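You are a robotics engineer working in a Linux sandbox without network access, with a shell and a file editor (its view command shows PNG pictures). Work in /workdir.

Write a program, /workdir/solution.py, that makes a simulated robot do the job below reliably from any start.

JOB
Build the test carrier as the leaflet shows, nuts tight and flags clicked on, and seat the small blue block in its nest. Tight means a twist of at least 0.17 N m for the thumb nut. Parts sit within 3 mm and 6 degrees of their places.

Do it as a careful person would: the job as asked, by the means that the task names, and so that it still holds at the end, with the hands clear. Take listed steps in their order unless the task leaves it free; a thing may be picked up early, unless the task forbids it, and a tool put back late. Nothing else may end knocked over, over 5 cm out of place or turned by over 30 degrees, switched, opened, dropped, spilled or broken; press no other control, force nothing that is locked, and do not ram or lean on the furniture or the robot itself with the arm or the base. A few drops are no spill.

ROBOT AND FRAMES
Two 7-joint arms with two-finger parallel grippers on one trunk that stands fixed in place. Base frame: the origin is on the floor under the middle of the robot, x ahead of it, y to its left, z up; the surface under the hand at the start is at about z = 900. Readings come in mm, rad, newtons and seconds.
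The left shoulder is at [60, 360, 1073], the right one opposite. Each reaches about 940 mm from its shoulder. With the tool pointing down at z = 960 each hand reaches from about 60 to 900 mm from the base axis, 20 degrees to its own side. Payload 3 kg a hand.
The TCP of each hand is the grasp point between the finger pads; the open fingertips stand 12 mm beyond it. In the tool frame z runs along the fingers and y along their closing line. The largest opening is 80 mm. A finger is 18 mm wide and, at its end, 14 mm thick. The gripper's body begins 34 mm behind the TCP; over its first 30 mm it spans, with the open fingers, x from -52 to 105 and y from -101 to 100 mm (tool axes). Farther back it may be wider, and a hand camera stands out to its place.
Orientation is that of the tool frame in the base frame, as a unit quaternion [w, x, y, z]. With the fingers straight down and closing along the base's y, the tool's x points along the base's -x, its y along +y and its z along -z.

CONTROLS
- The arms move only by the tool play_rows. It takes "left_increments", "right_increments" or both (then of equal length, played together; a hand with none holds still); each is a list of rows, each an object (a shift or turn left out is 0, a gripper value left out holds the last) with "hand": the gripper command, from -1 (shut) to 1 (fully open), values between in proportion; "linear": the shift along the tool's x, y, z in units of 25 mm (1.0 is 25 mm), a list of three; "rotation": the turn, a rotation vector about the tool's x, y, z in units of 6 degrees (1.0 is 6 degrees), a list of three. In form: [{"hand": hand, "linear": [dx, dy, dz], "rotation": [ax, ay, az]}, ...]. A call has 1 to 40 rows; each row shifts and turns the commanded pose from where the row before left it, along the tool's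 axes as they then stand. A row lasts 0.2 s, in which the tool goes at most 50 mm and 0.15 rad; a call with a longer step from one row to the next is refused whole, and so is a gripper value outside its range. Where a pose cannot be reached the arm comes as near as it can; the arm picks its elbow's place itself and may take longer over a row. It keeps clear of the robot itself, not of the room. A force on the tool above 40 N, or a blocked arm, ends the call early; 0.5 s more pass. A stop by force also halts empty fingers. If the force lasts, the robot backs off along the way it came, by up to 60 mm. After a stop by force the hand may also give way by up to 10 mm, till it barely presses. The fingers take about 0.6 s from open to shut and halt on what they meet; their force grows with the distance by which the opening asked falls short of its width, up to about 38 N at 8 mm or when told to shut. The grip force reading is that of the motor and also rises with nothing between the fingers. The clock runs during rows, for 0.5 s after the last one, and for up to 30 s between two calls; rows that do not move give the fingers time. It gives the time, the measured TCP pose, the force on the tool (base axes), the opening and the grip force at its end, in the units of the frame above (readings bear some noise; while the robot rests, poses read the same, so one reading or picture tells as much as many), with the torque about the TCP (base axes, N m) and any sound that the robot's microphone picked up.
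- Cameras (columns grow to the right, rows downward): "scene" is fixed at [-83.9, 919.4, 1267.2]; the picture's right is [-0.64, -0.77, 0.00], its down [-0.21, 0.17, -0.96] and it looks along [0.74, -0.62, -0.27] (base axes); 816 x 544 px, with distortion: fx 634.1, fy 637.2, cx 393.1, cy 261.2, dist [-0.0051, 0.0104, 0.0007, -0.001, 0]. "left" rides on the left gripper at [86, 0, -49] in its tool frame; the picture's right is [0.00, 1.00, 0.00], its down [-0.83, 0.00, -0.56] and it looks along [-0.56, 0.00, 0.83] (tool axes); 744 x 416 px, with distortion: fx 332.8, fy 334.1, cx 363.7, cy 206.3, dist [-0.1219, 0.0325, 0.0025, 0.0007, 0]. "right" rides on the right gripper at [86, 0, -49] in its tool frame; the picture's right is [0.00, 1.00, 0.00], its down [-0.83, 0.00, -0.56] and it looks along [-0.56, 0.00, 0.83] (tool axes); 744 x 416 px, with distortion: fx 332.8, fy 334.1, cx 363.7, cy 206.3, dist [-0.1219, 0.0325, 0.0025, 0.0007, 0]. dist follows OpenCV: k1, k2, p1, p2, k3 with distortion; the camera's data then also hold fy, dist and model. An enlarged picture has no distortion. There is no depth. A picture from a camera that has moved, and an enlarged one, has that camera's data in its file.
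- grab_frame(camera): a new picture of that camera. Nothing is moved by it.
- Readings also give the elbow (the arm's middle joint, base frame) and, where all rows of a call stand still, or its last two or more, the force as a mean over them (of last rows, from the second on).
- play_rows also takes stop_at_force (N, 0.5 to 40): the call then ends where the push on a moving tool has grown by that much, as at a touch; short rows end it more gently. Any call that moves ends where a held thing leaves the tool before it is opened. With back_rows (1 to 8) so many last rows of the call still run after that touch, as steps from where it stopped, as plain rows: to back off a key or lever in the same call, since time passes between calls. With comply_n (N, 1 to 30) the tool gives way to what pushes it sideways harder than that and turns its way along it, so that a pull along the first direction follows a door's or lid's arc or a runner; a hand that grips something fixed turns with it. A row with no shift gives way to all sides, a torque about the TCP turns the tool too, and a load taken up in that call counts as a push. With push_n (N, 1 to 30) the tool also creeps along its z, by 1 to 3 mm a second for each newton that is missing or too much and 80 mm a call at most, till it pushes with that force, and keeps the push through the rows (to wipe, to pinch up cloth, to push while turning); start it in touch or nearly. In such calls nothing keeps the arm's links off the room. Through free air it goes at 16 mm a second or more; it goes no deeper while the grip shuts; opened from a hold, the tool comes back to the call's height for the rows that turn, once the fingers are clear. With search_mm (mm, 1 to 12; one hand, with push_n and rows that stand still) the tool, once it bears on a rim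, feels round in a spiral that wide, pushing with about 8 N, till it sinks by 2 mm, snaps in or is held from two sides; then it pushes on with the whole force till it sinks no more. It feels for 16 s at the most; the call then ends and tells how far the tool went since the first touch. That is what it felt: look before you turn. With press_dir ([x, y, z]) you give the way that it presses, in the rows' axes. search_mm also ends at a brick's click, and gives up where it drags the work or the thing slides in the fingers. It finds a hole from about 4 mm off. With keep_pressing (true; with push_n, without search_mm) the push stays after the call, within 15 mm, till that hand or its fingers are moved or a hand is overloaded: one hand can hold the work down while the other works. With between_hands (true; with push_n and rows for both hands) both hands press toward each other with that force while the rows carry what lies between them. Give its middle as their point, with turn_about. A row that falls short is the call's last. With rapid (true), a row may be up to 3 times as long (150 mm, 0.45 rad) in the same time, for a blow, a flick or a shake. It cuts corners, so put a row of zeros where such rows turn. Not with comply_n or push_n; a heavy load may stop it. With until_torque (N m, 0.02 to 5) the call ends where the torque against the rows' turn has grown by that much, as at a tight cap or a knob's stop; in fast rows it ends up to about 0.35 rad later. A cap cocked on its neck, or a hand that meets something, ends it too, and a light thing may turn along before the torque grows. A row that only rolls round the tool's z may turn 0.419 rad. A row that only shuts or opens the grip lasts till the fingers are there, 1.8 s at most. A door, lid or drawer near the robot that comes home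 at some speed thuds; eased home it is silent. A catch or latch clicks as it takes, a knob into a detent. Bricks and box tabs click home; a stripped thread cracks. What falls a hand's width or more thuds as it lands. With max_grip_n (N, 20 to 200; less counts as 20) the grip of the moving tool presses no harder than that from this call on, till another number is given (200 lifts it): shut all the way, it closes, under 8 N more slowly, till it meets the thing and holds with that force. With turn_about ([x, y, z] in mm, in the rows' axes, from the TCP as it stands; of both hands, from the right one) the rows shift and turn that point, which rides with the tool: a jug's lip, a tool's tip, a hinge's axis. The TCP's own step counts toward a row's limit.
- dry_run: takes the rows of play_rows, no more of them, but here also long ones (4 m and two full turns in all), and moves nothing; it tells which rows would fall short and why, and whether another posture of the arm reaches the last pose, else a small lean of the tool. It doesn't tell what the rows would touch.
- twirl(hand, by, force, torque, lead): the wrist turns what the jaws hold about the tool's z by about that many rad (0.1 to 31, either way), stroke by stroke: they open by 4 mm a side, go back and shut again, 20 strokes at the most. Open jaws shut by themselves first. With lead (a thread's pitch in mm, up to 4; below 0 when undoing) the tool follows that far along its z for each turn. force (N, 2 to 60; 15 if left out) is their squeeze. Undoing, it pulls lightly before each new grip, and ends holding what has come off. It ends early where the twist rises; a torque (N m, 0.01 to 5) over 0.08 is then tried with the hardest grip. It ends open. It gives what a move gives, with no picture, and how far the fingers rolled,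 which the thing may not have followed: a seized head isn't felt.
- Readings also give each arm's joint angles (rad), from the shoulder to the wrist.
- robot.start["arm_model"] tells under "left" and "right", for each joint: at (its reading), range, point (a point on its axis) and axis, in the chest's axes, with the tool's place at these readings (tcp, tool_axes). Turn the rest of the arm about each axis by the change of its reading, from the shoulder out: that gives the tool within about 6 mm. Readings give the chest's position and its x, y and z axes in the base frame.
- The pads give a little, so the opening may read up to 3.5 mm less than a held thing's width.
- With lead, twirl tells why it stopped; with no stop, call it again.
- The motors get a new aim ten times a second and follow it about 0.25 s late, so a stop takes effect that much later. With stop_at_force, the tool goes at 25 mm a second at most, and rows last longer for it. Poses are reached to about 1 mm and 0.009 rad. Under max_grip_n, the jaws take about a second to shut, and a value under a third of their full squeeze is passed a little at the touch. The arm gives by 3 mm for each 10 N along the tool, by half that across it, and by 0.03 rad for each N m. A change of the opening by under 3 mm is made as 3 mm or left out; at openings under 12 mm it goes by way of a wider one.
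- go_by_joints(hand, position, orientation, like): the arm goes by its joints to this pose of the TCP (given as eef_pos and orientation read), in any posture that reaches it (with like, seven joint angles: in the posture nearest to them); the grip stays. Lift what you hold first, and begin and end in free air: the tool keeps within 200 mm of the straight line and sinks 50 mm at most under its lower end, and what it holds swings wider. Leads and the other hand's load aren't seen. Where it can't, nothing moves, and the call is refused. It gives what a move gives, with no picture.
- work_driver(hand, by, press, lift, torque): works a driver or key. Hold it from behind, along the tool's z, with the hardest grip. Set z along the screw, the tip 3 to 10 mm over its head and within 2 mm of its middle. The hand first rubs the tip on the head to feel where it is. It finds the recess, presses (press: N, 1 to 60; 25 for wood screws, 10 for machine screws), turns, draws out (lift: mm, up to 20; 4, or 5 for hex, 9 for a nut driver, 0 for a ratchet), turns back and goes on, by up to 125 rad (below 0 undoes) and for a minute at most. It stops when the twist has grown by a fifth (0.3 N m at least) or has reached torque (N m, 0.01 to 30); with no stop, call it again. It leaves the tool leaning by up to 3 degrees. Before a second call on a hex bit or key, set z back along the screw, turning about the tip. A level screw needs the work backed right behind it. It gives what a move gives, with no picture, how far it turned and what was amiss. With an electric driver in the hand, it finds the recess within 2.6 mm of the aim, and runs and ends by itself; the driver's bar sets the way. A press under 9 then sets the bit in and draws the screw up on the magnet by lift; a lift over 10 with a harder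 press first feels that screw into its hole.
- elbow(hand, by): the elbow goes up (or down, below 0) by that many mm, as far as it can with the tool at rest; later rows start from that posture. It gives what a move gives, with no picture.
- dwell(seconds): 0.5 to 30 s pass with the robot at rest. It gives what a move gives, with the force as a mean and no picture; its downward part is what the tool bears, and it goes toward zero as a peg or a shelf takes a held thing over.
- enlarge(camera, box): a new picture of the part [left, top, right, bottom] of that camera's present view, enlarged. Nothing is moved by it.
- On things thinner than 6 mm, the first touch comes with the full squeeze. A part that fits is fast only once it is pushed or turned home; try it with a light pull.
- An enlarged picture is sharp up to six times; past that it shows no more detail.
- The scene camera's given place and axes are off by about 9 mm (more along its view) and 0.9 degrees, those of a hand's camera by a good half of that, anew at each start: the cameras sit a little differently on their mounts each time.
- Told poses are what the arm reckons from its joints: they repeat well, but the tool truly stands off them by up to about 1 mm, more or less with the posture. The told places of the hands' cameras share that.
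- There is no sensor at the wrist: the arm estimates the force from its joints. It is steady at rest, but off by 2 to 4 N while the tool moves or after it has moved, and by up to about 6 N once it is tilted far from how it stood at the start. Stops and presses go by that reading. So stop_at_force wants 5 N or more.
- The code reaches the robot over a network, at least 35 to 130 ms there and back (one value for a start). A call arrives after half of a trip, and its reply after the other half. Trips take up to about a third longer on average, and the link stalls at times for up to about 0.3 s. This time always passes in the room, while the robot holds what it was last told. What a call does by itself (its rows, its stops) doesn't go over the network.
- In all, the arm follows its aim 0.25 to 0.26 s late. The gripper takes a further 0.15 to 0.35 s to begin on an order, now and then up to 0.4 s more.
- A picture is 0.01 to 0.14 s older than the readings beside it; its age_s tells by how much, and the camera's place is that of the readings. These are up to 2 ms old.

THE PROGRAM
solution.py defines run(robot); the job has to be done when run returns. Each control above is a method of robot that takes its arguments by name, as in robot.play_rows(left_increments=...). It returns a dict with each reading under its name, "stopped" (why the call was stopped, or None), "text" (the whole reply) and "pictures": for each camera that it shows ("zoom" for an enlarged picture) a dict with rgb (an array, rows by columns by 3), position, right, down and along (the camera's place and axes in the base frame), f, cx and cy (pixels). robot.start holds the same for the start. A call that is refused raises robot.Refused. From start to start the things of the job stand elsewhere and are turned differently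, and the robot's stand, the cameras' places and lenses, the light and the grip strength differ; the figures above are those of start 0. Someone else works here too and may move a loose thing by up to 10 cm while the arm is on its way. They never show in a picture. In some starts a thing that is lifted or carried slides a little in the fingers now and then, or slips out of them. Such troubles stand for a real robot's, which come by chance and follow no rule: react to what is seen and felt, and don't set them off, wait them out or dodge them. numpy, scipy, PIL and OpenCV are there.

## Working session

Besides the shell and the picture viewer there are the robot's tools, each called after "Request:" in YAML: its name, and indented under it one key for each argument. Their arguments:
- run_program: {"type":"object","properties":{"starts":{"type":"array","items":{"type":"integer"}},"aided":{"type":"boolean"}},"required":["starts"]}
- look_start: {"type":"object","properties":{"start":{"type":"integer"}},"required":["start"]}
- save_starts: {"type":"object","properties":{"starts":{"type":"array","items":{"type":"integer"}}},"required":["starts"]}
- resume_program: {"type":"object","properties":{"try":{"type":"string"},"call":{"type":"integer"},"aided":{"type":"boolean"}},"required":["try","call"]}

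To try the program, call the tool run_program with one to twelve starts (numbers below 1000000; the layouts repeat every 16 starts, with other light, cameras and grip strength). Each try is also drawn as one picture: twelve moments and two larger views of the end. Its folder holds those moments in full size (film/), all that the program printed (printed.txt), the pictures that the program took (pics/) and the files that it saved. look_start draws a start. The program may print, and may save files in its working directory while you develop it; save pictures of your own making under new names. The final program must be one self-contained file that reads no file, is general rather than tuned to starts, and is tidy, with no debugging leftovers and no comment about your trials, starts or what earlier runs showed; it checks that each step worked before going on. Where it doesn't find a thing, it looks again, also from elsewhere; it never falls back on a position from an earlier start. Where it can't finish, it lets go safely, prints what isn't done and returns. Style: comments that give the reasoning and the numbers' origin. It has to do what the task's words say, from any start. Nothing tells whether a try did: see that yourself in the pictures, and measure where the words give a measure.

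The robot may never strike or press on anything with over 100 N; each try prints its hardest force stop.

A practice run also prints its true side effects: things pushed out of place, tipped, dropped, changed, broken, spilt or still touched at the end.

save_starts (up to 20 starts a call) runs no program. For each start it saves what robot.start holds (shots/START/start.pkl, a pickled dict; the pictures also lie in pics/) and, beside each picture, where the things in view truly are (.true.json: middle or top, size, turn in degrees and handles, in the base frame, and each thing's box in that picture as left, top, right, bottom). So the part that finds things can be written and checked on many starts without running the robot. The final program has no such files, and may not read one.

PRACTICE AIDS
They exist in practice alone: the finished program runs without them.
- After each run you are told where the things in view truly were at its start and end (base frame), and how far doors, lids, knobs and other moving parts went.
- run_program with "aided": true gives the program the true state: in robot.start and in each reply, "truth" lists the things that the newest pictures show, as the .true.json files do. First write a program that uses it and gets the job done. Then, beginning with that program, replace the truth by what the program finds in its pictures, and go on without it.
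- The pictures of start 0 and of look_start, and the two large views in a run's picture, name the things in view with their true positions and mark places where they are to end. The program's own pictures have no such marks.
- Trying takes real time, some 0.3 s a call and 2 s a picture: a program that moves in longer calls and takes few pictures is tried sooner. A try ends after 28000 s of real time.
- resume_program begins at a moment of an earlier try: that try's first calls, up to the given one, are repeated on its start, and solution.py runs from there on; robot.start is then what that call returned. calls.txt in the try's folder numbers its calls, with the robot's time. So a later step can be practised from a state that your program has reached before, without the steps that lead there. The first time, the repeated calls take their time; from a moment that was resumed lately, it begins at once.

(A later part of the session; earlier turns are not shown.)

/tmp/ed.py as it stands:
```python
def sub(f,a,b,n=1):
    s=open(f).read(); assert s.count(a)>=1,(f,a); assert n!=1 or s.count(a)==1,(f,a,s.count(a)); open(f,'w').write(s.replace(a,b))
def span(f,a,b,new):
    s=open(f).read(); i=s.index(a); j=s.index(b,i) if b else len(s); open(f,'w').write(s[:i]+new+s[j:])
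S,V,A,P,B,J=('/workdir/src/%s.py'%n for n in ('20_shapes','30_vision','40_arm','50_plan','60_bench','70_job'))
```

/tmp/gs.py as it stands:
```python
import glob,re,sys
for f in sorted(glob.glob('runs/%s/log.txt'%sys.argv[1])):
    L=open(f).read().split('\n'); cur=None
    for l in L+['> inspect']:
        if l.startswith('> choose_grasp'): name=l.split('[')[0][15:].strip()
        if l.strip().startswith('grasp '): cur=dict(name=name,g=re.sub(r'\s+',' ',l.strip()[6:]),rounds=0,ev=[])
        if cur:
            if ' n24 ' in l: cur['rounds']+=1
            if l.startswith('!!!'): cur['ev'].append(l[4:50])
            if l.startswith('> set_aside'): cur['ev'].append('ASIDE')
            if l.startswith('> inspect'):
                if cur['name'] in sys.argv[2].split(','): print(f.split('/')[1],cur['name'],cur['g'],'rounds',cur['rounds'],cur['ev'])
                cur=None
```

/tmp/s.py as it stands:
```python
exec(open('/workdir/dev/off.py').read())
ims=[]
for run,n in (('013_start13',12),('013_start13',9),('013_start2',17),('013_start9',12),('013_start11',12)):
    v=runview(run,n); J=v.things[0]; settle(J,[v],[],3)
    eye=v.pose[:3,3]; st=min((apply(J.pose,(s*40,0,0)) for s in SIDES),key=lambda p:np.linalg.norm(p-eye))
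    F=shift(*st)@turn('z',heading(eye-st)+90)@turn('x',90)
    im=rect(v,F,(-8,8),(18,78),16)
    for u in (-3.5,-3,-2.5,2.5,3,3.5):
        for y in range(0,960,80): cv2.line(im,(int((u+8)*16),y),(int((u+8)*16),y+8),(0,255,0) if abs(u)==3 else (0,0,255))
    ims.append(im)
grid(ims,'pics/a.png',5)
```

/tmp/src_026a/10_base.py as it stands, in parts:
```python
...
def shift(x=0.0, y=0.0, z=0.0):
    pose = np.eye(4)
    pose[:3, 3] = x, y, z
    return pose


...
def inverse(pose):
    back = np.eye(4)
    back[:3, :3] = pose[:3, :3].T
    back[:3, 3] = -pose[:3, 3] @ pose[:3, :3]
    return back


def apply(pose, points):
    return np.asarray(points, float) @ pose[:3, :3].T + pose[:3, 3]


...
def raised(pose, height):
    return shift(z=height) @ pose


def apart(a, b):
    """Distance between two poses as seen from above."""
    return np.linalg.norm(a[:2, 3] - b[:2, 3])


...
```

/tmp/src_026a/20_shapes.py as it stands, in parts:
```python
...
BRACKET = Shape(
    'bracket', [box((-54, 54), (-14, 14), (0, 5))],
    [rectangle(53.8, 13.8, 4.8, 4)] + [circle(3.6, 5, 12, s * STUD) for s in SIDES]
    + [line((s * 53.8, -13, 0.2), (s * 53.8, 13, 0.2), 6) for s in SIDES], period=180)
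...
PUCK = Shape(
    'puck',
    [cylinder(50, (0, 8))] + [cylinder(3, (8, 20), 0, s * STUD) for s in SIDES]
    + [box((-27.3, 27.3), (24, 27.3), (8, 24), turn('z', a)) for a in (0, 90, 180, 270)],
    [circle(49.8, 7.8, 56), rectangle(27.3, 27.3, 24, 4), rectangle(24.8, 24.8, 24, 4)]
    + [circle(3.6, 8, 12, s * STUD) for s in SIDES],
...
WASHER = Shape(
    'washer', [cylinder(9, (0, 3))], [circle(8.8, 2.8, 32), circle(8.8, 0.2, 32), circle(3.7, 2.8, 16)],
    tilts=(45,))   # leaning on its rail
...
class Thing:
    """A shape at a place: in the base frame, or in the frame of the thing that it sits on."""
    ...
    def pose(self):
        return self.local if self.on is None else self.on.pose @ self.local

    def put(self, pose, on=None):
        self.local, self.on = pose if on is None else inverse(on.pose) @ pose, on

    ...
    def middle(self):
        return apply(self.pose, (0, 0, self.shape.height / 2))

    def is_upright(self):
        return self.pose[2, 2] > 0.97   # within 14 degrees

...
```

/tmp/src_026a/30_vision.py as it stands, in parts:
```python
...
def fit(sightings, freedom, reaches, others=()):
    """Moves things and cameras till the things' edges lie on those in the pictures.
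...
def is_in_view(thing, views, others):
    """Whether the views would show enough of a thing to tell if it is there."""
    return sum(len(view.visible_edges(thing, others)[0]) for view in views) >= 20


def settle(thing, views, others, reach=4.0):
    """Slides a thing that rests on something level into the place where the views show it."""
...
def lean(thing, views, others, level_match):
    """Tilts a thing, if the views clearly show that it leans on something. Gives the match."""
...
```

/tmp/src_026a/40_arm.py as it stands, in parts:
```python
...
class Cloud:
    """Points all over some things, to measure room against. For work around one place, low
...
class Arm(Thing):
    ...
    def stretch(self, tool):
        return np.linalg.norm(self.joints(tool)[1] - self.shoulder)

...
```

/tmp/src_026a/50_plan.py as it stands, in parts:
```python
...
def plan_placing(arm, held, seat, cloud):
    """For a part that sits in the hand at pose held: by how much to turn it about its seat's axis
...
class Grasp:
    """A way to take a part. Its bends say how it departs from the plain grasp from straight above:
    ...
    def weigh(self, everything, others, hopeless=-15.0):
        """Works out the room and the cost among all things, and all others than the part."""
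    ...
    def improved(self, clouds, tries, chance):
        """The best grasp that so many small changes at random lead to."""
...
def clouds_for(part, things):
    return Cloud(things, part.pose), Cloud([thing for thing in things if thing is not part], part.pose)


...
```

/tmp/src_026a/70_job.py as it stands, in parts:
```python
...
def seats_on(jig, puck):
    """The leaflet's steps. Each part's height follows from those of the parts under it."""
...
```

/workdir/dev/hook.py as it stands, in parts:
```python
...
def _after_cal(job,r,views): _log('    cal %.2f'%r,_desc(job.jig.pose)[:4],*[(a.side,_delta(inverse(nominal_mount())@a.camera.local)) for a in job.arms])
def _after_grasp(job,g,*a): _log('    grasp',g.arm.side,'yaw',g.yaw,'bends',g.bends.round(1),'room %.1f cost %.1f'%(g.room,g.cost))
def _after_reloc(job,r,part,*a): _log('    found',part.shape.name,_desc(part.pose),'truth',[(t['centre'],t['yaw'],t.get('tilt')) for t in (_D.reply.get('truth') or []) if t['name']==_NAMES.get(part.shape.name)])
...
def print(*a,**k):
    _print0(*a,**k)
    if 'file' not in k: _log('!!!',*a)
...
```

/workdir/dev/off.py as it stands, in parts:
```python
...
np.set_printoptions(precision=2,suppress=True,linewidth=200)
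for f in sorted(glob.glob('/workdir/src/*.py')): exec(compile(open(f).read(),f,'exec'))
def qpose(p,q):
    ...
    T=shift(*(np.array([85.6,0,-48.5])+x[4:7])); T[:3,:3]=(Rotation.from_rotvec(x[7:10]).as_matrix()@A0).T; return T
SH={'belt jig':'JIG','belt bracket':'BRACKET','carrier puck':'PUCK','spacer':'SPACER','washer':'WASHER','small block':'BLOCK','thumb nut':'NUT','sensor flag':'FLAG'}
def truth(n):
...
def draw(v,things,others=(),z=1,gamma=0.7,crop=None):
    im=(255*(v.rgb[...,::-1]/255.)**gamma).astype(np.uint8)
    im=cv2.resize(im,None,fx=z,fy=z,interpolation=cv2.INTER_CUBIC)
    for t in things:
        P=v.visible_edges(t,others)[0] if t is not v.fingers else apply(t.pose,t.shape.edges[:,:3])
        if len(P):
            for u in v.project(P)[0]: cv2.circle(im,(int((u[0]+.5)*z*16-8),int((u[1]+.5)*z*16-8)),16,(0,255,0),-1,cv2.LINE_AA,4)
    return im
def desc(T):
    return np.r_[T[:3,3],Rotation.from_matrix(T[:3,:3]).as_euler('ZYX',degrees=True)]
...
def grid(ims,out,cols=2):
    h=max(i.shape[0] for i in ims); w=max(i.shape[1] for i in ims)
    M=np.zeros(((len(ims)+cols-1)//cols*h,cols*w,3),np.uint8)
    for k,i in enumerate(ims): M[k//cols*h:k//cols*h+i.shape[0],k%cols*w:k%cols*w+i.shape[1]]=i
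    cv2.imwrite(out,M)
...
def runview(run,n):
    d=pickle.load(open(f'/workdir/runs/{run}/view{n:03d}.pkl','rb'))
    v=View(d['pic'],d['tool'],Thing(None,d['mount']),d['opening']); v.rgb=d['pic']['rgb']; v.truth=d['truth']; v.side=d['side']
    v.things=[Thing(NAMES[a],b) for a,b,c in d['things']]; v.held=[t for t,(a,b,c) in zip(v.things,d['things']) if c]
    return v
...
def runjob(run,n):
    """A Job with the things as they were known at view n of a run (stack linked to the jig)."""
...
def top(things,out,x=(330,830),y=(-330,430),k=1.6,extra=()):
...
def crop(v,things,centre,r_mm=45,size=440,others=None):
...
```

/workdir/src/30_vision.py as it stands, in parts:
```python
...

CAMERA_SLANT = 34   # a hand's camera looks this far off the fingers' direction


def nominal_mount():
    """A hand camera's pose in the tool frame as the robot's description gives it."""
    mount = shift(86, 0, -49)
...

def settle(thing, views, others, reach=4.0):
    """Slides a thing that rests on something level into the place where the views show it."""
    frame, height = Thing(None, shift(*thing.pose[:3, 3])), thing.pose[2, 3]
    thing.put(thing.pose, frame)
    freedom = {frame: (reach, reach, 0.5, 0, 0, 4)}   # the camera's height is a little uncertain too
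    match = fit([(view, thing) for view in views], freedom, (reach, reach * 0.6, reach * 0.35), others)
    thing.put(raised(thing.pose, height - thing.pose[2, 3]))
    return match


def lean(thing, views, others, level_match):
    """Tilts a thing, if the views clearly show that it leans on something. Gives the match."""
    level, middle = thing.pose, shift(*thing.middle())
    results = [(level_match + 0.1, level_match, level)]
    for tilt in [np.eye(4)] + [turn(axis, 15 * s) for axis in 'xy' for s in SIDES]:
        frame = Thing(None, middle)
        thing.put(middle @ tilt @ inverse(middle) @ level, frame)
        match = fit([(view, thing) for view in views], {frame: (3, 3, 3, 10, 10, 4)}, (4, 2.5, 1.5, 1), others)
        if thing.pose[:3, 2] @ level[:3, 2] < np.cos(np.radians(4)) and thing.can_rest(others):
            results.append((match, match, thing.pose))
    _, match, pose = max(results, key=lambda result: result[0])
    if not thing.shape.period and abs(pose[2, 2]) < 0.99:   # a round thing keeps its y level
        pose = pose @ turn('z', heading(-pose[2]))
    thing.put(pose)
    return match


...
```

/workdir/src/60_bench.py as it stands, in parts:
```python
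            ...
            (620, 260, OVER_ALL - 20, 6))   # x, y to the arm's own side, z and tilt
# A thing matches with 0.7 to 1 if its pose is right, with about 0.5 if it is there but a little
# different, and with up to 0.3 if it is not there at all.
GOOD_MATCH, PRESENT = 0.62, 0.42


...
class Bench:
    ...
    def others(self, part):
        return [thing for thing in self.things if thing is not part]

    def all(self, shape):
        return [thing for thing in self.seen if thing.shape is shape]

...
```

```bash
cd /workdir; python /tmp/gs.py '02[2-6]*' bracket | awk '{n=$1; sub(/.*start/,"",n); print n%16, $0}' | sort -n | cut -c1-220
```

```text
0 023_start48 bracket left yaw 180 bends [-44. 0. 0. 0. 0. 0. 0.] room 14.6 cost 11.3 rounds 4 []
1 022_start33 bracket left yaw 180 bends [44. 0. 24. 0. 0. 0. 0.] room 12.0 cost 20.7 rounds 4 []
1 023_start49 bracket left yaw 180 bends [44. 0. 24. 0. 0. 0. 0.] room 8.5 cost 20.7 rounds 4 []
2 023_start50 bracket right yaw 0 bends [44. 0. 36. 0. 0. 0. 0.] room 8.8 cost 24.5 rounds 4 []
2 026_start82 bracket right yaw 0 bends [44. 0. 36. 0. 0. 0. 0.] room 9.2 cost 24.5 rounds 4 []
3 023_start51 bracket left yaw 180 bends [44. 0. 24. 0. 0. 0. 0.] room 8.4 cost 20.7 rounds 4 []
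4 022_start36 bracket left yaw 180 bends [42.1 2.9 29.4 4. 1.4 -3.7 -0.4] room 3.0 cost 42.6 rounds 4 []
4 026_start84 bracket left yaw 180 bends [44. 6. 18.2 0. 4.5 -5.7 0. ] room 4.6 cost 38.4 rounds 4 []
5 022_start37 bracket right yaw 0 bends [ 0. 0.2 6.3 13.3 0. 0. -32.6] room 5.8 cost 35.7 rounds 4 []
5 023_start53 bracket right yaw 0 bends [ 19.7 0. 0. 12. 0.1 -2.6 -26.1] room 3.4 cost 42.7 rounds 4 []
5 026_start85 bracket right yaw 0 bends [ 18.8 0. 0. 13.6 1.9 0. -23.8] room 3.3 cost 45.4 rounds 4 []
6 022_start38 bracket left yaw 180 bends [ 44. 0.1 30.2 -14. 1.2 -6.8 0. ] room 4.8 cost 49.1 rounds 4 []
6 025_start102 bracket left yaw 0 bends [ 44. 1.8 31.2 -11.5 0. -7.6 0. ] room 0.1 cost 58.0 rounds 5 []
6 026_start70 bracket left yaw 0 bends [ 44. 2.8 34.2 -11.2 0. -7.8 0. ] room 0.6 cost 58.3 rounds 4 []
6 026_start86 bracket left yaw 0 bends [ 42.2 0. 37.8 -12. 0. -8. 0. ] room 0.4 cost 58.3 rounds 1 ['Setback: the bracket has not come along.', 'Setback: there is no room to grasp the bracket', 'Setback: there is no room
7 022_start39 bracket left yaw 180 bends [ 25.5 -2.9 0. 11.9 0. -5.4 -26.5] room 4.6 cost 39.6 rounds 4 []
7 026_start87 bracket left yaw 180 bends [ 12.9 0. 5. 11.6 1.6 -8. -27.3] room 5.1 cost 36.9 rounds 4 []
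8 023_start24 bracket left yaw 180 bends [ 0. 0. -1.5 3.4 0. 0. 0. ] room 7.2 cost 5.2 rounds 4 []
8 023_start72 bracket left yaw 180 bends [0. 0. 0. 0. 0. 0. 0.] room 6.4 cost 2.6 rounds 0 ['RECOVERED bracket tilt -0', 'ASIDE', 'Setback: there is no room to set the bracket d', 'RECOVERED bracket tilt -0', 'ASIDE', 'S
9 023_start25 bracket right yaw 180 bends [-22. 0. 24. 0. 0. 0. 0.] room 6.9 cost 15.7 rounds 4 []
10 023_start26 bracket left yaw 180 bends [22. 0. 45. 0. 0. 0. 0.] room 9.0 cost 21.6 rounds 4 []
11 022_start59 bracket left yaw 180 bends [-35.6 -3.8 12.4 0. 0.6 0. 0. ] room 7.0 cost 17.2 rounds 4 []
12 023_start28 bracket left yaw 180 bends [38.9 0. 0.8 0. 0. 0. -9.5] room 7.0 cost 13.0 rounds 4 []
13 022_start61 bracket right yaw 0 bends [44. 0. 24. 0. 0. 0. 0.] room 10.4 cost 20.2 rounds 4 []
13 026_start77 bracket right yaw 180 bends [-44. 0. -12. 0. 3.5 0. 0. ] room 7.1 cost 20.9 rounds 0 ['RECOVERED bracket tilt -12', 'ASIDE']
14 022_start62 bracket right yaw 0 bends [44. 0. 0. 0. 0. 0. 0.] room 6.4 cost 13.2 rounds 4 []
14 026_start78 bracket right yaw 0 bends [44. 0. 12. 0. 0. 0. 0.] room 13.3 cost 16.0 rounds 4 []
15 022_start63 bracket left yaw 180 bends [-44. 0. -12. 0. 0. 0. 0.] room 13.2 cost 15.6 rounds 4 []
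15 026_start79 bracket left yaw 180 bends [-44. 0. -12. 0. 0. 0. 0.] room 11.6 cost 15.6 rounds 4 []
```

```bash
cd /workdir; export OMP_NUM_THREADS=1 OPENBLAS_NUM_THREADS=1; cat > /tmp/a1.py <<'E'
exec(open('/workdir/dev/off.py').read())
job,v=runjob('026_start86',14)
for t in job.things: print(t.shape.name,desc(t.pose).round(1)[:4])
a=top(job.things,None,x=(380,830),y=(-100,480),k=1.2)
b=draw(runview('026_start86',12),[],z=1); c=draw(runview('026_start86',14),[],z=1); d=draw(runview('026_start86',11),[],z=1)
grid([a,b,c,d],'/tmp/a.png')
E
python /tmp/a1.py
```

```text
jig [593.9  76.9 899.9  74.8]
leaflet [576.4 464.2 900.  -88. ]
bottles [576.4 464.2 900.   -0.3]
cup [760.3 100.  900.   -0. ]
cup [750.1 220.3 900.    0. ]
spirit measure [759.7 328.9 900.    0. ]
bracket rest [567.7 214.  900.  179.4]
puck [586.1 -89.2 900.    8. ]
block [808.4 -48.3 900.   71.4]
thumb nut [ 555.1 -247.4  900.    -0. ]
thumb nut [719.  -72.3 900.   -0. ]
flag [ 670.7 -169.5  900.    -0. ]
flag [463.3 -39.4 900.    0. ]
washer rail [466.3  35.8 900.   79.9]
washer [471.   62.4 913.   79.9]
washer [461.6   9.2 913.   79.9]
spacer [ 491.5 -146.7  900.     0. ]
spacer [769.4  26.9 900.    0. ]
```

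View /tmp/a.png

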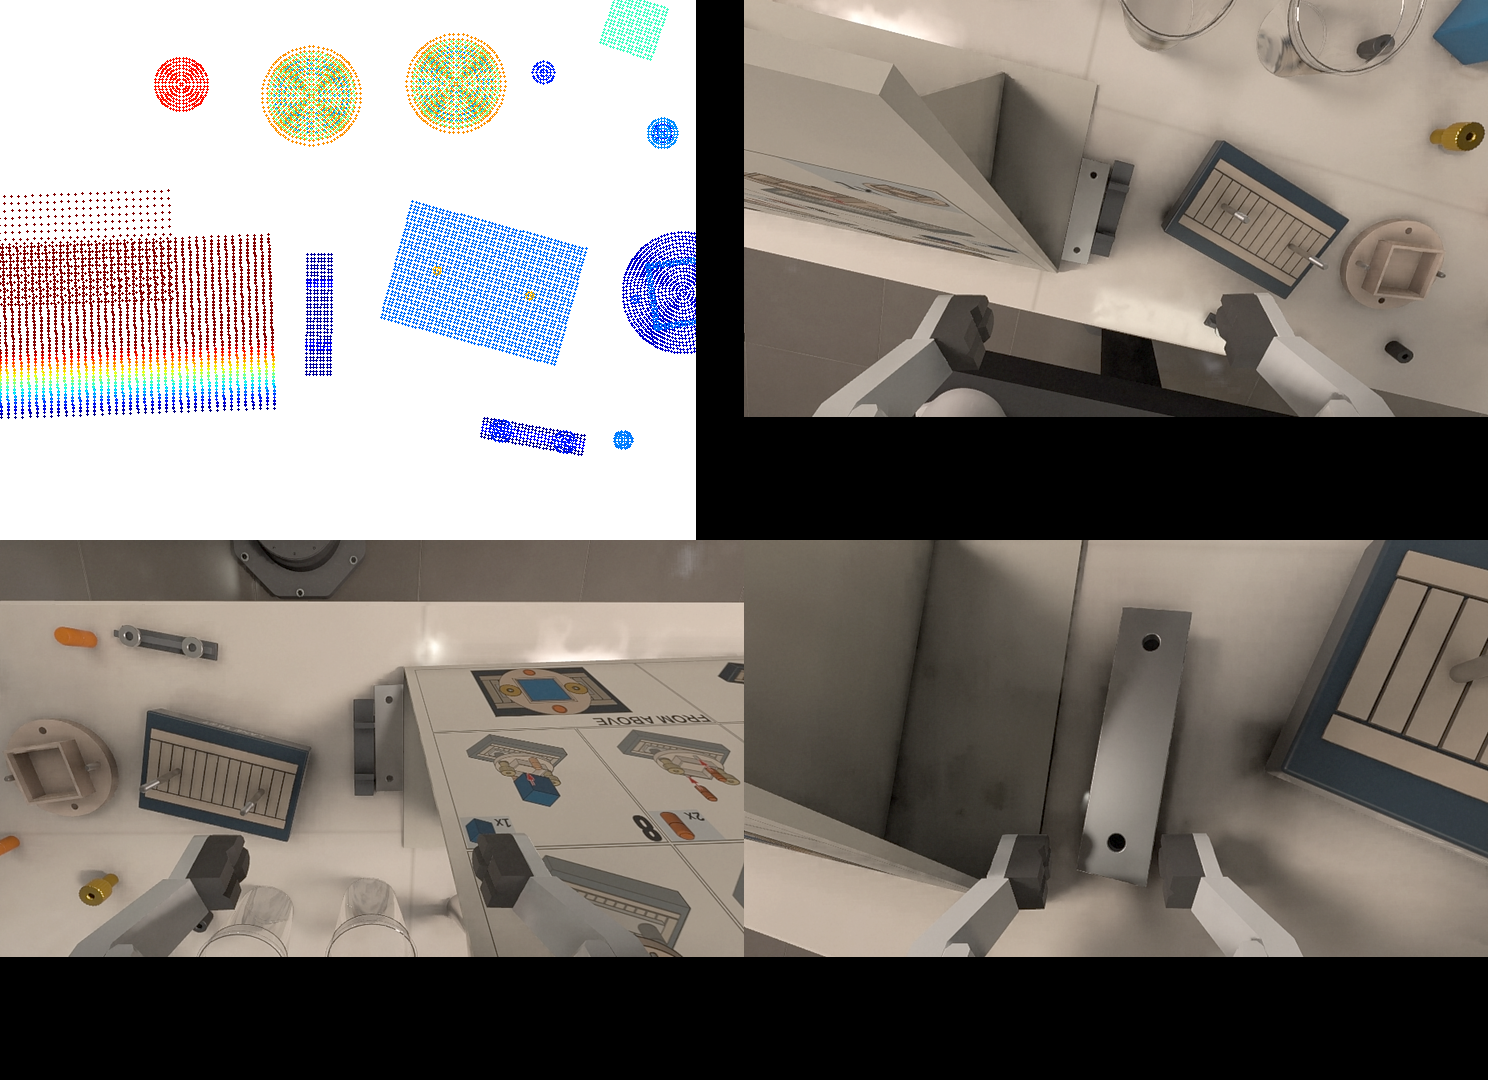

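```bash
cd /workdir; export OMP_NUM_THREADS=1 OPENBLAS_NUM_THREADS=1; cat > /tmp/a2.py <<'E'
src=open('/workdir/dev/off.py').read().replace("exec(compile(open(f).read(),f,'exec'))","exec(compile(open(f).read().replace('grip.width, 60])','grip.width, 90])'),f,'exec'))")
exec(src)
run,n=sys.argv[1],int(sys.argv[2])
job,v=runjob(run,n); part,=job.all(BRACKET); seat=seats_on(job.jig,job.all(PUCK)[0])[0]
clouds=clouds_for(part,job.things); at=Cloud(job.others(part),seat.pose)
t0=time.time(); chance=np.random.default_rng(0); res=[]
for arm in job.arms:
  for yaw in (0,180):
    for off in (-44,0,44):
      pool=[Grasp(arm,part,yaw,(off,0,tilt,lean,0,-5,aside)).weigh(*clouds,-60) for tilt in (-24,-12,0,12,24,36,50) for lean in (-8,0,8) for aside in (-70,-35,0,35,70)]
      pool=sorted(pool,key=lambda g:g.cost)[:2]
      if pool[0].room<-25: continue
      g=min((g.improved(clouds,250,chance) for g in pool),key=lambda g:g.cost)
      held=inverse(g.tool)@part.pose
      print(arm.side,yaw,off,g.bends.round(1),'room %.1f cost %.1f'%(g.room,g.cost),plan_placing(arm,held,seat,at),'stretch %.0f'%arm.stretch(g.tool),'%.0fs'%(time.time()-t0),flush=True)
E
python /tmp/a2.py 026_start86 10
```

```text
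left 0 -44 [-44.    0.   -2.6  -3.9   1.1   0.   53.3] room -13.8 cost 224.8 ((180, 24), np.float64(24.84236170868502)) stretch 500 3s
left 0 0 [ 22.2  10.5  39.7 -10.3   0.   -6.6   0. ] room -1.6 cost 80.2 ((180, 24), np.float64(7.78811513462692)) stretch 335 6s
left 0 44 [44.   3.  35.6 -9.9  0.  -8.   0. ] room -0.0 cost 57.8 ((180, 18), np.float64(5.333140822941739)) stretch 312 8s
left 180 -44 [-44.    5.1 -21.6  14.    0.   -5.7  -0.4] room -0.2 cost 62.7 ((0, 18), np.float64(67.39144831893003)) stretch 355 10s
left 180 0 [  1.1   1.2 -26.6   0.    1.9   0.5   0. ] room -16.7 cost 241.2 (None, inf) stretch 359 13s
left 180 44 [  2.2 -12.   14.8   3.5   0.    1.7 -73.2] room -6.8 cost 146.5 ((0, 24), np.float64(7.544129253644603)) stretch 505 15s
right 0 -44 [-40.9  -5.6  -2.8  -1.7   2.8  -5.4  51.5] room -12.3 cost 212.9 ((0, 14), np.float64(3.309959480843635)) stretch 709 18s
right 0 0 [ -1.7 -12.  -20.1  -2.8   0.    0.   69.1] room 1.9 cost 55.4 ((0, 24), np.float64(47.15418487382422)) stretch 712 21s
right 0 44 [ 44.    1.6  33.6 -11.8   0.   -8.    0. ] room 0.6 cost 58.1 (None, inf) stretch 557 23s
right 180 -44 [-43.   10.5 -25.5   9.5   0.   -7.3   0. ] room -0.2 cost 62.2 (None, inf) stretch 569 25s
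right 180 0 [ -3.7 -12.   22.9   3.8   0.    0.  -68.8] room 3.3 cost 53.5 ((180, 24), np.float64(13.078588920465176)) stretch 710 27s
right 180 44 [ 41.4   8.   11.7  11.4   0.    0.  -45.4] room -3.1 cost 109.8 ((180, 14), np.float64(34.522060484250616)) stretch 717 29s
```

```bash
cd /workdir; sed -n 275,345p runs/026_start84/log.txt | sed 's/stopped in row \([0-9]*\) ([a-z]* hand): the force on the tool changed by as much.*/STOP(force) row \1/; s/play_ //; s/  */ /g; s/\[ /[/g; s/ J \[.*//' | cut -c1-200
```

```text
 #164 t349 l n5 stop6 [601.6 230.2 976.7 -29.2 4.1 -0.2] F [-2.0, 0.3, 0.5] w 16.1
 #165 t350 l n2 stop12 [601.4 229.9 981.3 -29.2 4.1 -0.3] F [-0.8, 0.4, -0.5] w 16.1
> ease_past washer [584 real, 44 cpu]
 #166 t356 l n24 [601.8 230.5 978.8 -29.7 4.4 -0.4] F [-0.9, 0.0, 0.2] w 16.1
 #167 t361 l n24 [601.5 230.4 977.2 -29.7 4.5 -0.4] F [-1.4, -0.7, -0.7] w 16.1
 #168 t362 l n2 stop10 [602.2 230.3 975.9 -29.7 4.5 -0.5] F [-1.2, -1.0, 0.4] w 16.1
 #169 t364 l n1 hand27 [602.2 230.4 975.8 -29.7 4.5 -0.5] F [-1.2, -0.9, 0.2] w 26.9
 #170 t365 l n5 [601.7 230.1 1010.5 -29.7 4.5 -0.4] F [-1.3, -1.6, -0.3] w 26.9
> inspect washer [608 real, 44 cpu]
 #171 look 49 left
 fit v49 0.92 jig [603.2 191.3 899.5 91.9 0. 0. ] ERR [-0.8 0.3 -0. ] yaw -0.1 truetilt 0; bracket [602.7 190.7 923.6 91.6 0. 0. ] ERR [-1.3 -0.3 0.1] yaw -0.4 truetilt 0; puck [603.3 192. 944.2 91.8 
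 fit v49 0.32 washer [601.9 231.4 952.3 106.9 0.1 -0. ] ERR [-63.1 -18.6 52.8] yaw 0.0 truetilt 0;
 #172 t367 l n5 hand80 [605.3 230.6 1109.7 -31.6 19.8 -0.2] F [-0.6, 0.5, -0.4] w 79.4
 #173 look 50 left
 #174 t370 l n11 hand80 [602.8 227.7 1110.7 -91.3 20.1 0.2] F [-2.3, 1.9, 0.1] w 79.4
 #175 look 51 left
 #176 t375 l n22 hand80 [604.5 234.3 1110.1 43.1 20.1 0.3] F [0.5, -0.5, -0.7] w 79.4
 #177 look 52 left
 fit v50 0.38 washer [602. 231.7 951.7 106.9 0. 0. ] ERR [-62.9 -18.3 52.2] yaw -0.0 truetilt 0;
> relocate washer [623 real, 45 cpu]
> search [623 real, 45 cpu]
 #178 t377 l n3 hand80 [591. 238.5 1109.8 42.8 19.7 -0.1] F [0.6, -1.1, -1.6] w 79.4
 #179 look 53 left
 #180 t380 l n11 hand80 [590.1 225.7 1109.8 104.4 20.1 -0. ] F [-0.3, -0.6, 0.6] w 79.4
 #181 look 54 left
 #182 t385 l n22 hand80 [606. 243.4 1110.1 -33.1 19.9 -0.2] F [-0.4, -0.3, -0.7] w 79.4
 #183 look 55 left
 recheck v53 jig 0.4; cup 1.5; bracket rest 1.8;
 found washer [663.6 250.7 900. -0. -0. 0. ] truth [([665.0, 250.0, 901.0], 50.0, 0), ([475.0, 60.0, 914.0], -79.0, 0)]
!!! Setback: the washer is not in its place.
> pick washer [642 real, 50 cpu]
> choose_grasp washer [642 real, 50 cpu]
 grasp left yaw 180 bends [-4. 7.5 -0.3 -1.7 0. 0. 0. ] room -1.5 cost 39.8
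 #184 t410 l n15 hand33 [667.7 250.8 1013.7 -117.4 -0.3 -1.9] F [-0.6, 0.0, 0.1] w 33.2
 #185 look 56 left
 recheck v56 jig 0.7; leaflet 1.5; cup 0.8; cup 0.4; bracket rest 1.3; washer 0.6; ERR [-0.8 0.8 0.5] yaw -0.0 truetilt 0
!!! Setback: there is less room at the washer than it seemed.
> pick washer [678 real, 66 cpu]
> choose_grasp washer [678 real, 66 cpu]
 grasp left yaw 0 bends [4. 7.2 0. 1.5 0. 0.1 0. ] room -1.9 cost 46.5
 #186 t433 l n29 hand33 [667.5 250.5 1014. 62.3 0. 1.3] F [-1.1, -0.3, 0.0] w 33.2
 #187 look 57 left
 recheck v57 jig 0.0; leaflet 0.0; cup 0.8; cup 0.6; bracket rest 0.8; washer 0.3; ERR [-1.1 0.8 0.5] yaw -0.0 truetilt 0
!!! Setback: there is less room at the washer than it seemed.
> pick washer [718 real, 83 cpu]
> choose_grasp washer [718 real, 83 cpu]
 grasp left yaw 0 bends [4. 8. -0.3 0.7 0. 0. 0. ] room -1.8 cost 42.0
 #188 t450 l n3 hand33 [668.2 251. 1013.1 63.3 -0.7 1.1] F [-0.9, 0.1, 0.4] w 33.2
 #189 look 58 left
 recheck v58 jig 0.0; leaflet 0.5; cup 0.3; cup 0.3; bracket rest 0.5; washer 0.0; ERR [-1.1 0.8 0.5] yaw -0.0 truetilt 0
 #190 t452 l n3 hand33 [668.2 251. 1013.1 63.3 -0.7 1.1] F [-1.0, 0.0, 0.3] w 33.2
 #191 t456 l n18 stop10 [668.4 250.5 928.9 63.3 -0.7 1.1] F [-0.8, 1.3, 0.6] w 33.2
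 #192 look 59 left
 #193 t458 l n3 [668.1 251. 929.4 63.2 -0.1 0.4] F [-0.8, 1.5, -0.1] w 33.2
 #194 t459 l n4 stop10 [668.6 250.4 913.7 63.2 -0.1 0.4] F [-1.5, 0.2, 0.2] w 33.2
 #195 t461 l n7 stop5 [668.5 250.4 911.8 63.2 -0.1 0.4] F [-1.4, 0.4, 0.9] w 33.2
 #196 t462 l n3 [668.5 250.4 911.8 63.2 -0.1 0.4] F [-1.5, 0.3, 0.8] w 33.2
 #197 t463 l n1 hand0 [668.5 250.4 911.8 63.2 -0.1 0.4] F [-1.3, 0.4, 0.6] w 16.4
 #198 t469 l n23 stop15 [668.1 251.8 1013.9 63.1 -0.1 0.4] F [-1.5, 0.2, -1.2] w 16.4
 #199 look 60 left
 hold v60 1.00 moved [0.03 -0.03 -0.6 -0.75 -0.6 -0.08] [664.2 251.3 1001. 8.1 -0.4 0.5] ERR [0.2 0.3 -1.5] yaw -0.0 truetilt 0
> place washer [771 real, 99 cpu]
 #200 t472 l n15 [602.7 235.5 1012.3 149.9 0.2 0.1] F [-0.8, 0.3, 0.5] w 16.4
 #201 look 61 left
 fit v61 0.80 jig [603.2 191. 899.4 91.8 0. 0. ] ERR [-0.8 -0. -0.1] yaw -0.2 truetilt 0; bracket [602.7 190.4 923.5 91.5 0. 0. ] ERR [-1.3 -0.6 0. ] yaw -0.5 truetilt 0; puck [603.5 191.6 944.1 91.9 
 hold v61 0.98 moved [0.11 -0.03 -0.09 -0.04 -0.34 -0.08] [602.9 231.4 999.5 92.1 -0.4 0.2] ERR [-0.1 0.4 -1. ] yaw 0.0 truetilt 0
 #202 t474 l n6 [601.8 234.7 988. 149.8 0.6 -0.2] F [-0.8, 0.7, 1.0] w 16.4
 #203 t476 l n3 [601.2 235.6 985.7 149.7 0.6 -0.2] F [-0.4, -0.3, 0.1] w 16.4
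 #204 t477 l n5 stop6 [601.4 235.4 979.3 149.7 0.6 -0.2] F [-1.5, 0.0, -0.6] w 16.4
 #205 t478 l n2 stop10 [601.5 235.4 973.8 149.7 0.7 -0.2] F [-1.1, 0.6, 0.6] w 16.4
 #206 t480 l n1 hand27 [601.5 235.4 973.8 149.7 0.6 -0.2] F [-1.1, 0.6, 0.6] w 27.3
```

```bash
cd /workdir; sed -n 250,275p runs/026_start84/log.txt | sed 's/stopped in row \([0-9]*\) ([a-z]* hand): the force on the tool changed by as much.*/STOP(force) row \1/; s/play_ //; s/  */ /g; s/\[ /[/g; s/ J \[.*//' | cut -c1-250; export OMP_NUM_THREADS=1; cat > /tmp/a1.py <<'E'
exec(open('/workdir/dev/off.py').read())
ims=[]
for n in (46,47,48,49):
    v=runview('026_start84',n); c=apply(v.tool,(0,0,5))
    w=[t for t in v.things if t.shape is WASHER and np.linalg.norm(t.pose[:3,3]-c)<80]
    ims.append(crop(v,w,c,35,400,v.things))
grid(ims,'/tmp/a.png',4)
E
python /tmp/a1.py
```

```text
 fit v44 1.00 jig [603.2 190.7 899.6 91.9 0. 0. ] ERR [-0.8 -0.3 0.1] yaw -0.1 truetilt 0; bracket [602.7 190.2 923.8 91.6 0. -0. ] ERR [-1.3 -0.8 0.3] yaw -0.4 truetilt 0;
 fit v44 0.85 puck [603.4 191.3 944.2 91.9 0.4 0.1] ERR [-0.6 0.3 -0.8] yaw -0.1 truetilt 0;
> pick washer [546 real, 43 cpu]
> choose_grasp washer [546 real, 43 cpu]
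 grasp left yaw 165 bends [0 0 0 0 0 0 0] room 8.2 cost 0.1
 #150 t328 l n7 hand33 [465.1 108.6 1006.7 -17.2 0.2 -0.1] F [-1.6, 1.1, 0.3] w 32.5
 #151 look 45 left
 recheck v45 jig 1.2; flag 1.5; washer rail 0.4; washer 1.8; washer 4.2; ERR [1.4 -6.9 0.5] yaw -0.0 truetilt 0
 #152 t329 l n3 hand33 [465.2 106.3 1006.4 -16.9 0.2 -0.1] F [-2.3, 0.9, 0.7] w 32.5
 #153 t333 l n15 stop10 [465.5 106.6 935.5 -17. 0.3 -0. ] F [-1.0, 0.7, 0.7] w 32.5
 #154 look 46 left
 fit v46 0.53 washer [465.9 105.8 912.9 100.9 -0. -0. ] ERR [1.9 -7.2 0.4] yaw -0.0 truetilt 0;
 #155 t334 l n3 [465.4 106.6 935.5 -17.5 -0.1 0.1] F [-1.1, 0.0, 0.3] w 32.5
 #156 t336 l n4 stop10 [465.6 106.2 919. -17.4 0. 0.2] F [-0.7, -0.7, -0.4] w 32.5
 #157 t337 l n1 hand0 [465.7 106.3 918.9 -17.4 0. 0.2] F [-0.9, -0.5, -0.2] w 16.8
 #158 t341 l n19 stop15 [465.7 106.6 1006.7 -17.5 -0.1 0.1] F [-0.9, -0.6, -0.3] w 16.8
 #159 look 47 left
 hold v47 0.86 moved [0.35 0.09 3.93 -0.43 -2.65 -0.02] [465.8 106.9 996.3 100.6 2.8 0.2] ERR [-0.2 -6.1 -4.2] yaw 0.0 truetilt 1
> place washer [568 real, 44 cpu]
 #160 t344 l n7 [600.2 229.8 1009.1 -29.1 2.6 -0.4] F [-1.6, 0.9, -0.4] w 16.1
 #161 look 48 left
 fit v48 0.88 jig [603.4 191.1 899. 92.1 0. 0. ] ERR [-0.6 0.1 -0.5] yaw 0.1 truetilt 0; bracket [602.9 190.6 923.2 91.8 0. -0. ] ERR [-1.1 -0.4 -0.3] yaw -0.2 truetilt 0; puck [603.5 191.6 943.8 92. 0. 0. ] ERR [-0.5 0.6 -1.2] yaw 0.0 truetilt 0;
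 hold v48 0.92 moved [0.14 -0.03 -0.2 0.19 -1.62 0.01] [600.2 230.5 998.9 107.4 1.6 0.6] ERR [0.2 -5.4 -4.6] yaw -0.0 truetilt 3
 #162 t346 l n6 [601.6 230.2 984.8 -29.2 4.1 -0.2] F [-0.6, 0.5, 0.1] w 16.1
 #163 t347 l n3 [601.5 230.1 982.8 -29.2 4.1 -0.2] F [-0.6, -0.2, -0.1] w 16.1
 #164 t349 l n5 stop6 [601.6 230.2 976.7 -29.2 4.1 -0.2] F [-2.0, 0.3, 0.5] w 16.1
```

View /tmp/a.png

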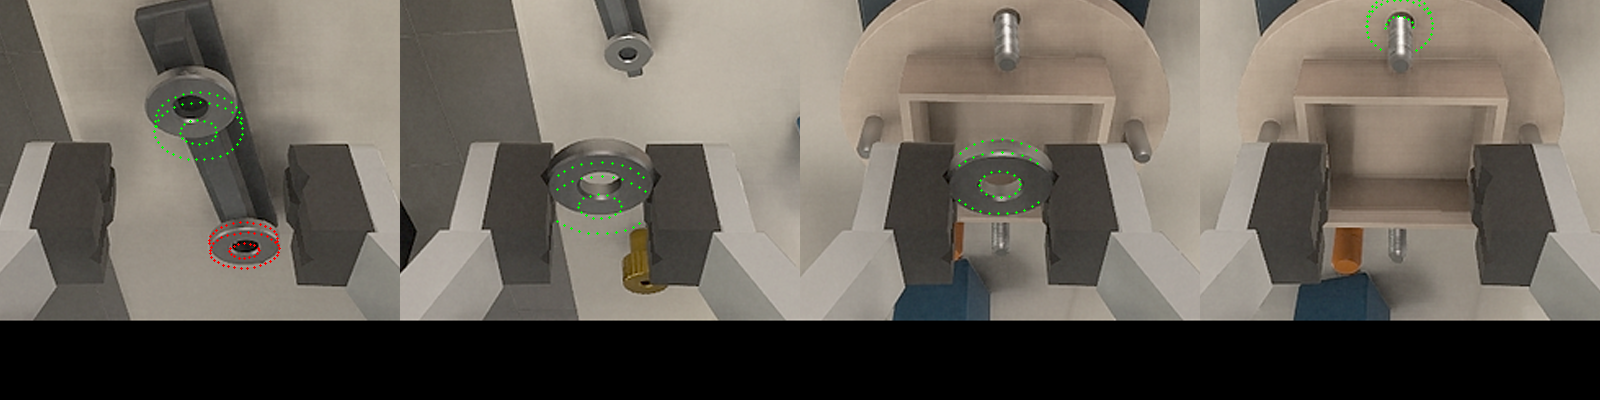

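```bash
cd /workdir; export OMP_NUM_THREADS=1 OPENBLAS_NUM_THREADS=1; cat dev/t17.py; python - <<'E'
exec(open('/tmp/ed.py').read())
sub(B,'''# A thing matches with 0.7 to 1 if its pose is right, with about 0.5 if it is there but a little
# different, and with up to 0.3 if it is not there at all.
GOOD_MATCH, PRESENT = 0.62, 0.42
''','')
sub(V,'''CAMERA_SLANT = 34   # a hand's camera looks this far off the fingers' direction
''','''CAMERA_SLANT = 34   # a hand's camera looks this far off the fingers' direction
# A thing matches with 0.7 to 1 if its pose is right, with about 0.5 if it is there but a little
# different, and with up to 0.3 if it is not there at all.
SURE_MATCH, GOOD_MATCH, PRESENT = 0.85, 0.62, 0.42
''')
span(V,'def settle(','def lean(','''def settle(thing, views, others, reach=4.0, rings=(1, 2)):
    """Slides a thing that rests on something level into the place where the views show it.
    A fit can catch on the wrong edges, so a doubtful one is started again from rings round about."""
    def attempt(start):
        frame = Thing(None, shift(*start[:3, 3]))
        thing.put(start, frame)
        freedom = {frame: (reach, reach, 0.5, 0, 0, 4)}   # the camera's height is a little uncertain too
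        match = fit([(view, thing) for view in views], freedom, (reach, reach * 0.6, reach * 0.35), others)
        return match, raised(thing.pose, start[2, 3] - thing.pose[2, 3])

    first = thing.pose
    best = attempt(first)
    for ring in rings:
        for angle in np.arange(6 * ring) * np.pi / (3 * ring):
            if best[0] < SURE_MATCH:
                other = attempt(shift(*(3.5 * ring * np.array([np.cos(angle), np.sin(angle)]))) @ first)
                best = other if other[0] > max(best[0] + 0.05, GOOD_MATCH) else best
    thing.put(best[1])
    return best[0]


''')
E
cat > dev/t20.py <<'E'
# benchmark of settle on logged close views: t20.py 'run glob'
exec(open('/workdir/dev/off.py').read())
import re,collections
TN={'bracket':'belt bracket','puck':'carrier puck','spacer':'spacer','washer':'washer','block':'small block','thumb nut':'thumb nut','flag':'sensor flag'}
rng=np.random.default_rng(0); res=collections.defaultdict(list); t0=time.time()
for f in sorted(glob.glob('/workdir/runs/%s/log.txt'%sys.argv[1])):
    run=f.split('/')[-2]; L=open(f).read().split('\n'); name=None; cnt=9
    for l in L:
        if l.startswith('> pick'): name=l[7:].split(' [')[0]; cnt=0
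        q=re.match(r'\s+#\d+ look (\d+)',l)
        if l.startswith('!!!'): cnt=9
        if q and cnt<2:
            cnt+=1; v=runview(run,int(q[1]))
            if not v.truth: continue
            c=[t for t in v.things if t.shape.name==name]
            if not c: continue
            p=min(c,key=lambda t:apart(t.pose,v.tool)); tr=[t for t in v.truth if t['name']==TN[name]]
            if not tr or not p.is_upright(): continue
            tr=min(tr,key=lambda t:np.linalg.norm(t['centre']-p.middle())); e0=(p.middle()-tr['centre'])[:2]
            if np.linalg.norm(e0)>12 or tr.get('tilt') or not is_in_view(p,[v],v.things): continue
            prior=p.pose; a=rng.uniform(0,6.28); d=np.array([np.cos(a),np.sin(a)])
            for kind,start in (('prior',prior),('pert',shift(*(-e0+d*rng.uniform(2,6)))@prior),('away',shift(*(-e0+d*rng.uniform(20,60)))@prior)):
                out=[]
                for rings in ((),(1,),(1,2)):
                    p.put(start); m=settle(p,[v],v.things,4.0 if cnt==1 else 2.5,rings); out+=[m,np.linalg.norm((p.middle()-tr['centre'])[:2])]
                res[kind,cnt].append(out)
                if kind!='away' and (out[5]>2.6 or out[4]<0.62) or kind=='away' and out[4]>0.42 and out[5]>3: print(run,q[1],name,kind,cnt,np.round(out,2))
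for k,r in sorted(res.items()):
    r=np.array(r)
    if k[0]=='away': print(k,len(r),'false present',(r[:,::2]>0.42).sum(0),'false good',(r[:,::2]>0.62).sum(0))
    else: print(k,len(r),'wrong(>2.6)',(r[:,1::2]>2.6).sum(0),'match<.62',(r[:,::2]<0.62).sum(0),'match<.42',(r[:,::2]<0.42).sum(0),'pct',np.percentile(r[:,4],[1,5,25,50]))
print('%.0fs'%(time.time()-t0))
E
python dev/t20.py '02[36]*'
```

```text
# in-hand benchmark on the logged holds
exec(open('/workdir/dev/off.py').read())
import re,collections
SX,SZ,SR,SY=map(float,sys.argv[1:5]); R=collections.defaultdict(list); t0=time.time()
NM={'bracket':'belt bracket','puck':'carrier puck','spacer':'spacer','washer':'washer','block':'small block','thumb nut':'thumb nut','flag':'sensor flag'}
for f in sorted(glob.glob('runs/02[12]*/log.txt')):
    run=f.split('/')[1]
    for l in open(f):
        m=re.match(r'\s+hold v(\d+) (\S+)',l)
        if not m: continue
        job,v=runjob(run,int(m[1]))
        if not v.held: continue
        p,=v.held; tr=[t for t in v.truth if t['name']==NM[p.shape.name]]
        if not tr: continue
        m0=job.find_hold(v,p); mid=apply(p.pose,(0,0,p.shape.height/2)); t=min(tr,key=lambda t:np.linalg.norm(mid-t['centre'])); e=mid-t['centre']
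        dt=np.degrees(np.arccos(min(1,p.pose[2,2])))-t['tilt']; dy=wrap(heading(p.pose[:,0])-t['yaw'],p.shape.period or 1e-6)
        if abs(dt)<90: R[p.shape.name].append((m0,np.hypot(*e[:2]),abs(e[2]),abs(dt),abs(dy)))
        if np.linalg.norm(e)>2.6 or m0<.75 or 90>abs(dt)>6: print(run,m[1],p.shape.name,'%.2f'%m0,e.round(1),'dt %.0f (true %d) dy %.1f'%(dt,t['tilt'],dy))
for k,a in R.items(): a=np.array(a); print(k,len(a),'mean',a.mean(0),'max',a.max(0))
print(time.time()-t0)
023_start24 48 spacer away 2 [ 0.54 19.98  0.54 19.98  0.54 19.98]
023_start24 52 spacer away 1 [ 0.34 48.86  0.69 47.63  0.69 47.63]
023_start24 57 spacer away 1 [ 0.64 42.97  0.64 42.97  0.79 43.37]
023_start24 58 spacer away 2 [ 0.46 21.47  0.67 20.67  0.67 20.67]
023_start24 69 washer away 1 [ 0.78 44.67  0.78 44.67  0.78 44.67]
023_start24 83 thumb nut away 2 [ 0.66 36.02  0.77 39.24  0.77 39.24]
023_start25 40 washer away 2 [ 0.56 30.22  0.56 30.22  0.56 30.22]
023_start25 67 flag prior 2 [0.66 1.32 0.8  2.71 0.8  2.71]
023_start26 10 bracket away 1 [ 0.51 20.65  0.51 20.65  0.51 20.65]
023_start26 18 spacer away 2 [ 0.52 45.93  0.65 51.11  0.65 51.11]
023_start26 45 washer away 2 [ 0.47 48.12  0.86 51.43  0.86 51.43]
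023_start28 58 flag away 1 [ 0.67 30.13  0.67 30.13  0.67 30.13]
023_start28 59 flag away 2 [ 0.   40.35  0.84 42.95  0.84 42.95]
023_start28 66 flag away 2 [ 0.48 25.21  0.48 25.21  0.48 25.21]
023_start48 11 bracket away 2 [ 0.5  56.51  0.5  56.51  0.5  56.51]
023_start48 17 spacer away 1 [ 0.65 51.74  0.65 51.74  0.65 51.74]
023_start48 18 spacer away 2 [ 0.1  33.84  0.65 33.77  0.65 33.77]
023_start49 40 washer away 2 [ 0.38 21.89  0.68 23.96  0.75 28.74]
023_start50 11 bracket away 2 [ 0.51 51.05  0.51 51.05  0.51 51.05]
023_start50 18 spacer prior 2 [0.7  2.31 0.77 2.98 0.77 2.98]
023_start50 18 spacer pert 2 [0.59 2.47 0.72 2.32 0.8  2.68]
023_start50 18 spacer away 2 [ 0.8  51.24  0.8  51.24  0.8  51.24]
023_start50 35 washer away 2 [ 0.48 48.89  0.48 48.89  1.   53.61]
023_start50 40 washer away 2 [ 0.4  39.7   0.4  39.7   0.75 37.38]
023_start50 59 flag away 2 [ 0.56 53.61  0.63 51.2   0.63 51.2 ]
023_start51 45 thumb nut away 2 [ 0.55 40.06  0.55 40.06  0.67 48.33]
023_start72 11 thumb nut away 2 [ 0.45 33.23  0.45 33.23  0.45 33.23]
023_start73 90 washer away 2 [ 0.52 31.24  0.64 28.69  0.64 28.69]
023_start73 94 washer away 1 [ 0.59 49.09  0.68 46.25  0.77 50.61]
023_start73 95 washer away 2 [ 0.61 44.14  0.61 44.14  0.68 48.91]
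026_start70 10 bracket away 1 [ 0.49 33.8   0.49 33.8   0.49 33.8 ]
026_start70 35 washer away 2 [ 0.49 38.02  0.49 38.02  0.49 38.02]
026_start74 30 bracket away 2 [ 0.18 41.43  0.18 41.43  0.63 37.39]
026_start74 61 flag away 1 [ 0.54 38.95  0.54 38.95  0.54 38.95]
026_start78 42 washer away 1 [ 0.75 46.63  0.75 46.63  0.85 53.7 ]
026_start78 63 thumb nut away 2 [ 0.   50.26  0.62 49.66  0.69 49.64]
026_start79 76 flag away 2 [ 0.5  38.02  0.5  38.02  0.73 44.77]
026_start84 46 washer away 2 [ 0.23 24.09  0.23 24.09  0.64 20.61]
026_start84 63 washer away 1 [ 0.52 54.93  0.52 54.93  0.52 54.93]
026_start85 42 washer away 1 [ 0.47 51.95  0.63 51.08  0.63 51.08]
026_start85 43 washer away 2 [ 0.71 52.39  0.71 52.39  0.8  57.35]
('away', 1) 253 false present [11 12 12] false good [5 8 8]
('away', 2) 242 false present [19 23 26] false good [ 3 12 19]
('pert', 1) 253 wrong(>2.6) [100   1   0] match<.62 [99  0  0] match<.42 [48  0  0] pct [0.76 0.81 0.88 0.91]
('pert', 2) 242 wrong(>2.6) [150   7   1] match<.62 [152   5   0] match<.42 [68  2  0] pct [0.77 0.81 0.89 0.95]
('prior', 1) 253 wrong(>2.6) [3 0 0] match<.62 [3 0 0] match<.42 [1 0 0] pct [0.76 0.81 0.88 0.91]
('prior', 2) 242 wrong(>2.6) [2 3 2] match<.62 [3 1 0] match<.42 [0 0 0] pct [0.76 0.81 0.89 0.95]
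233s
```

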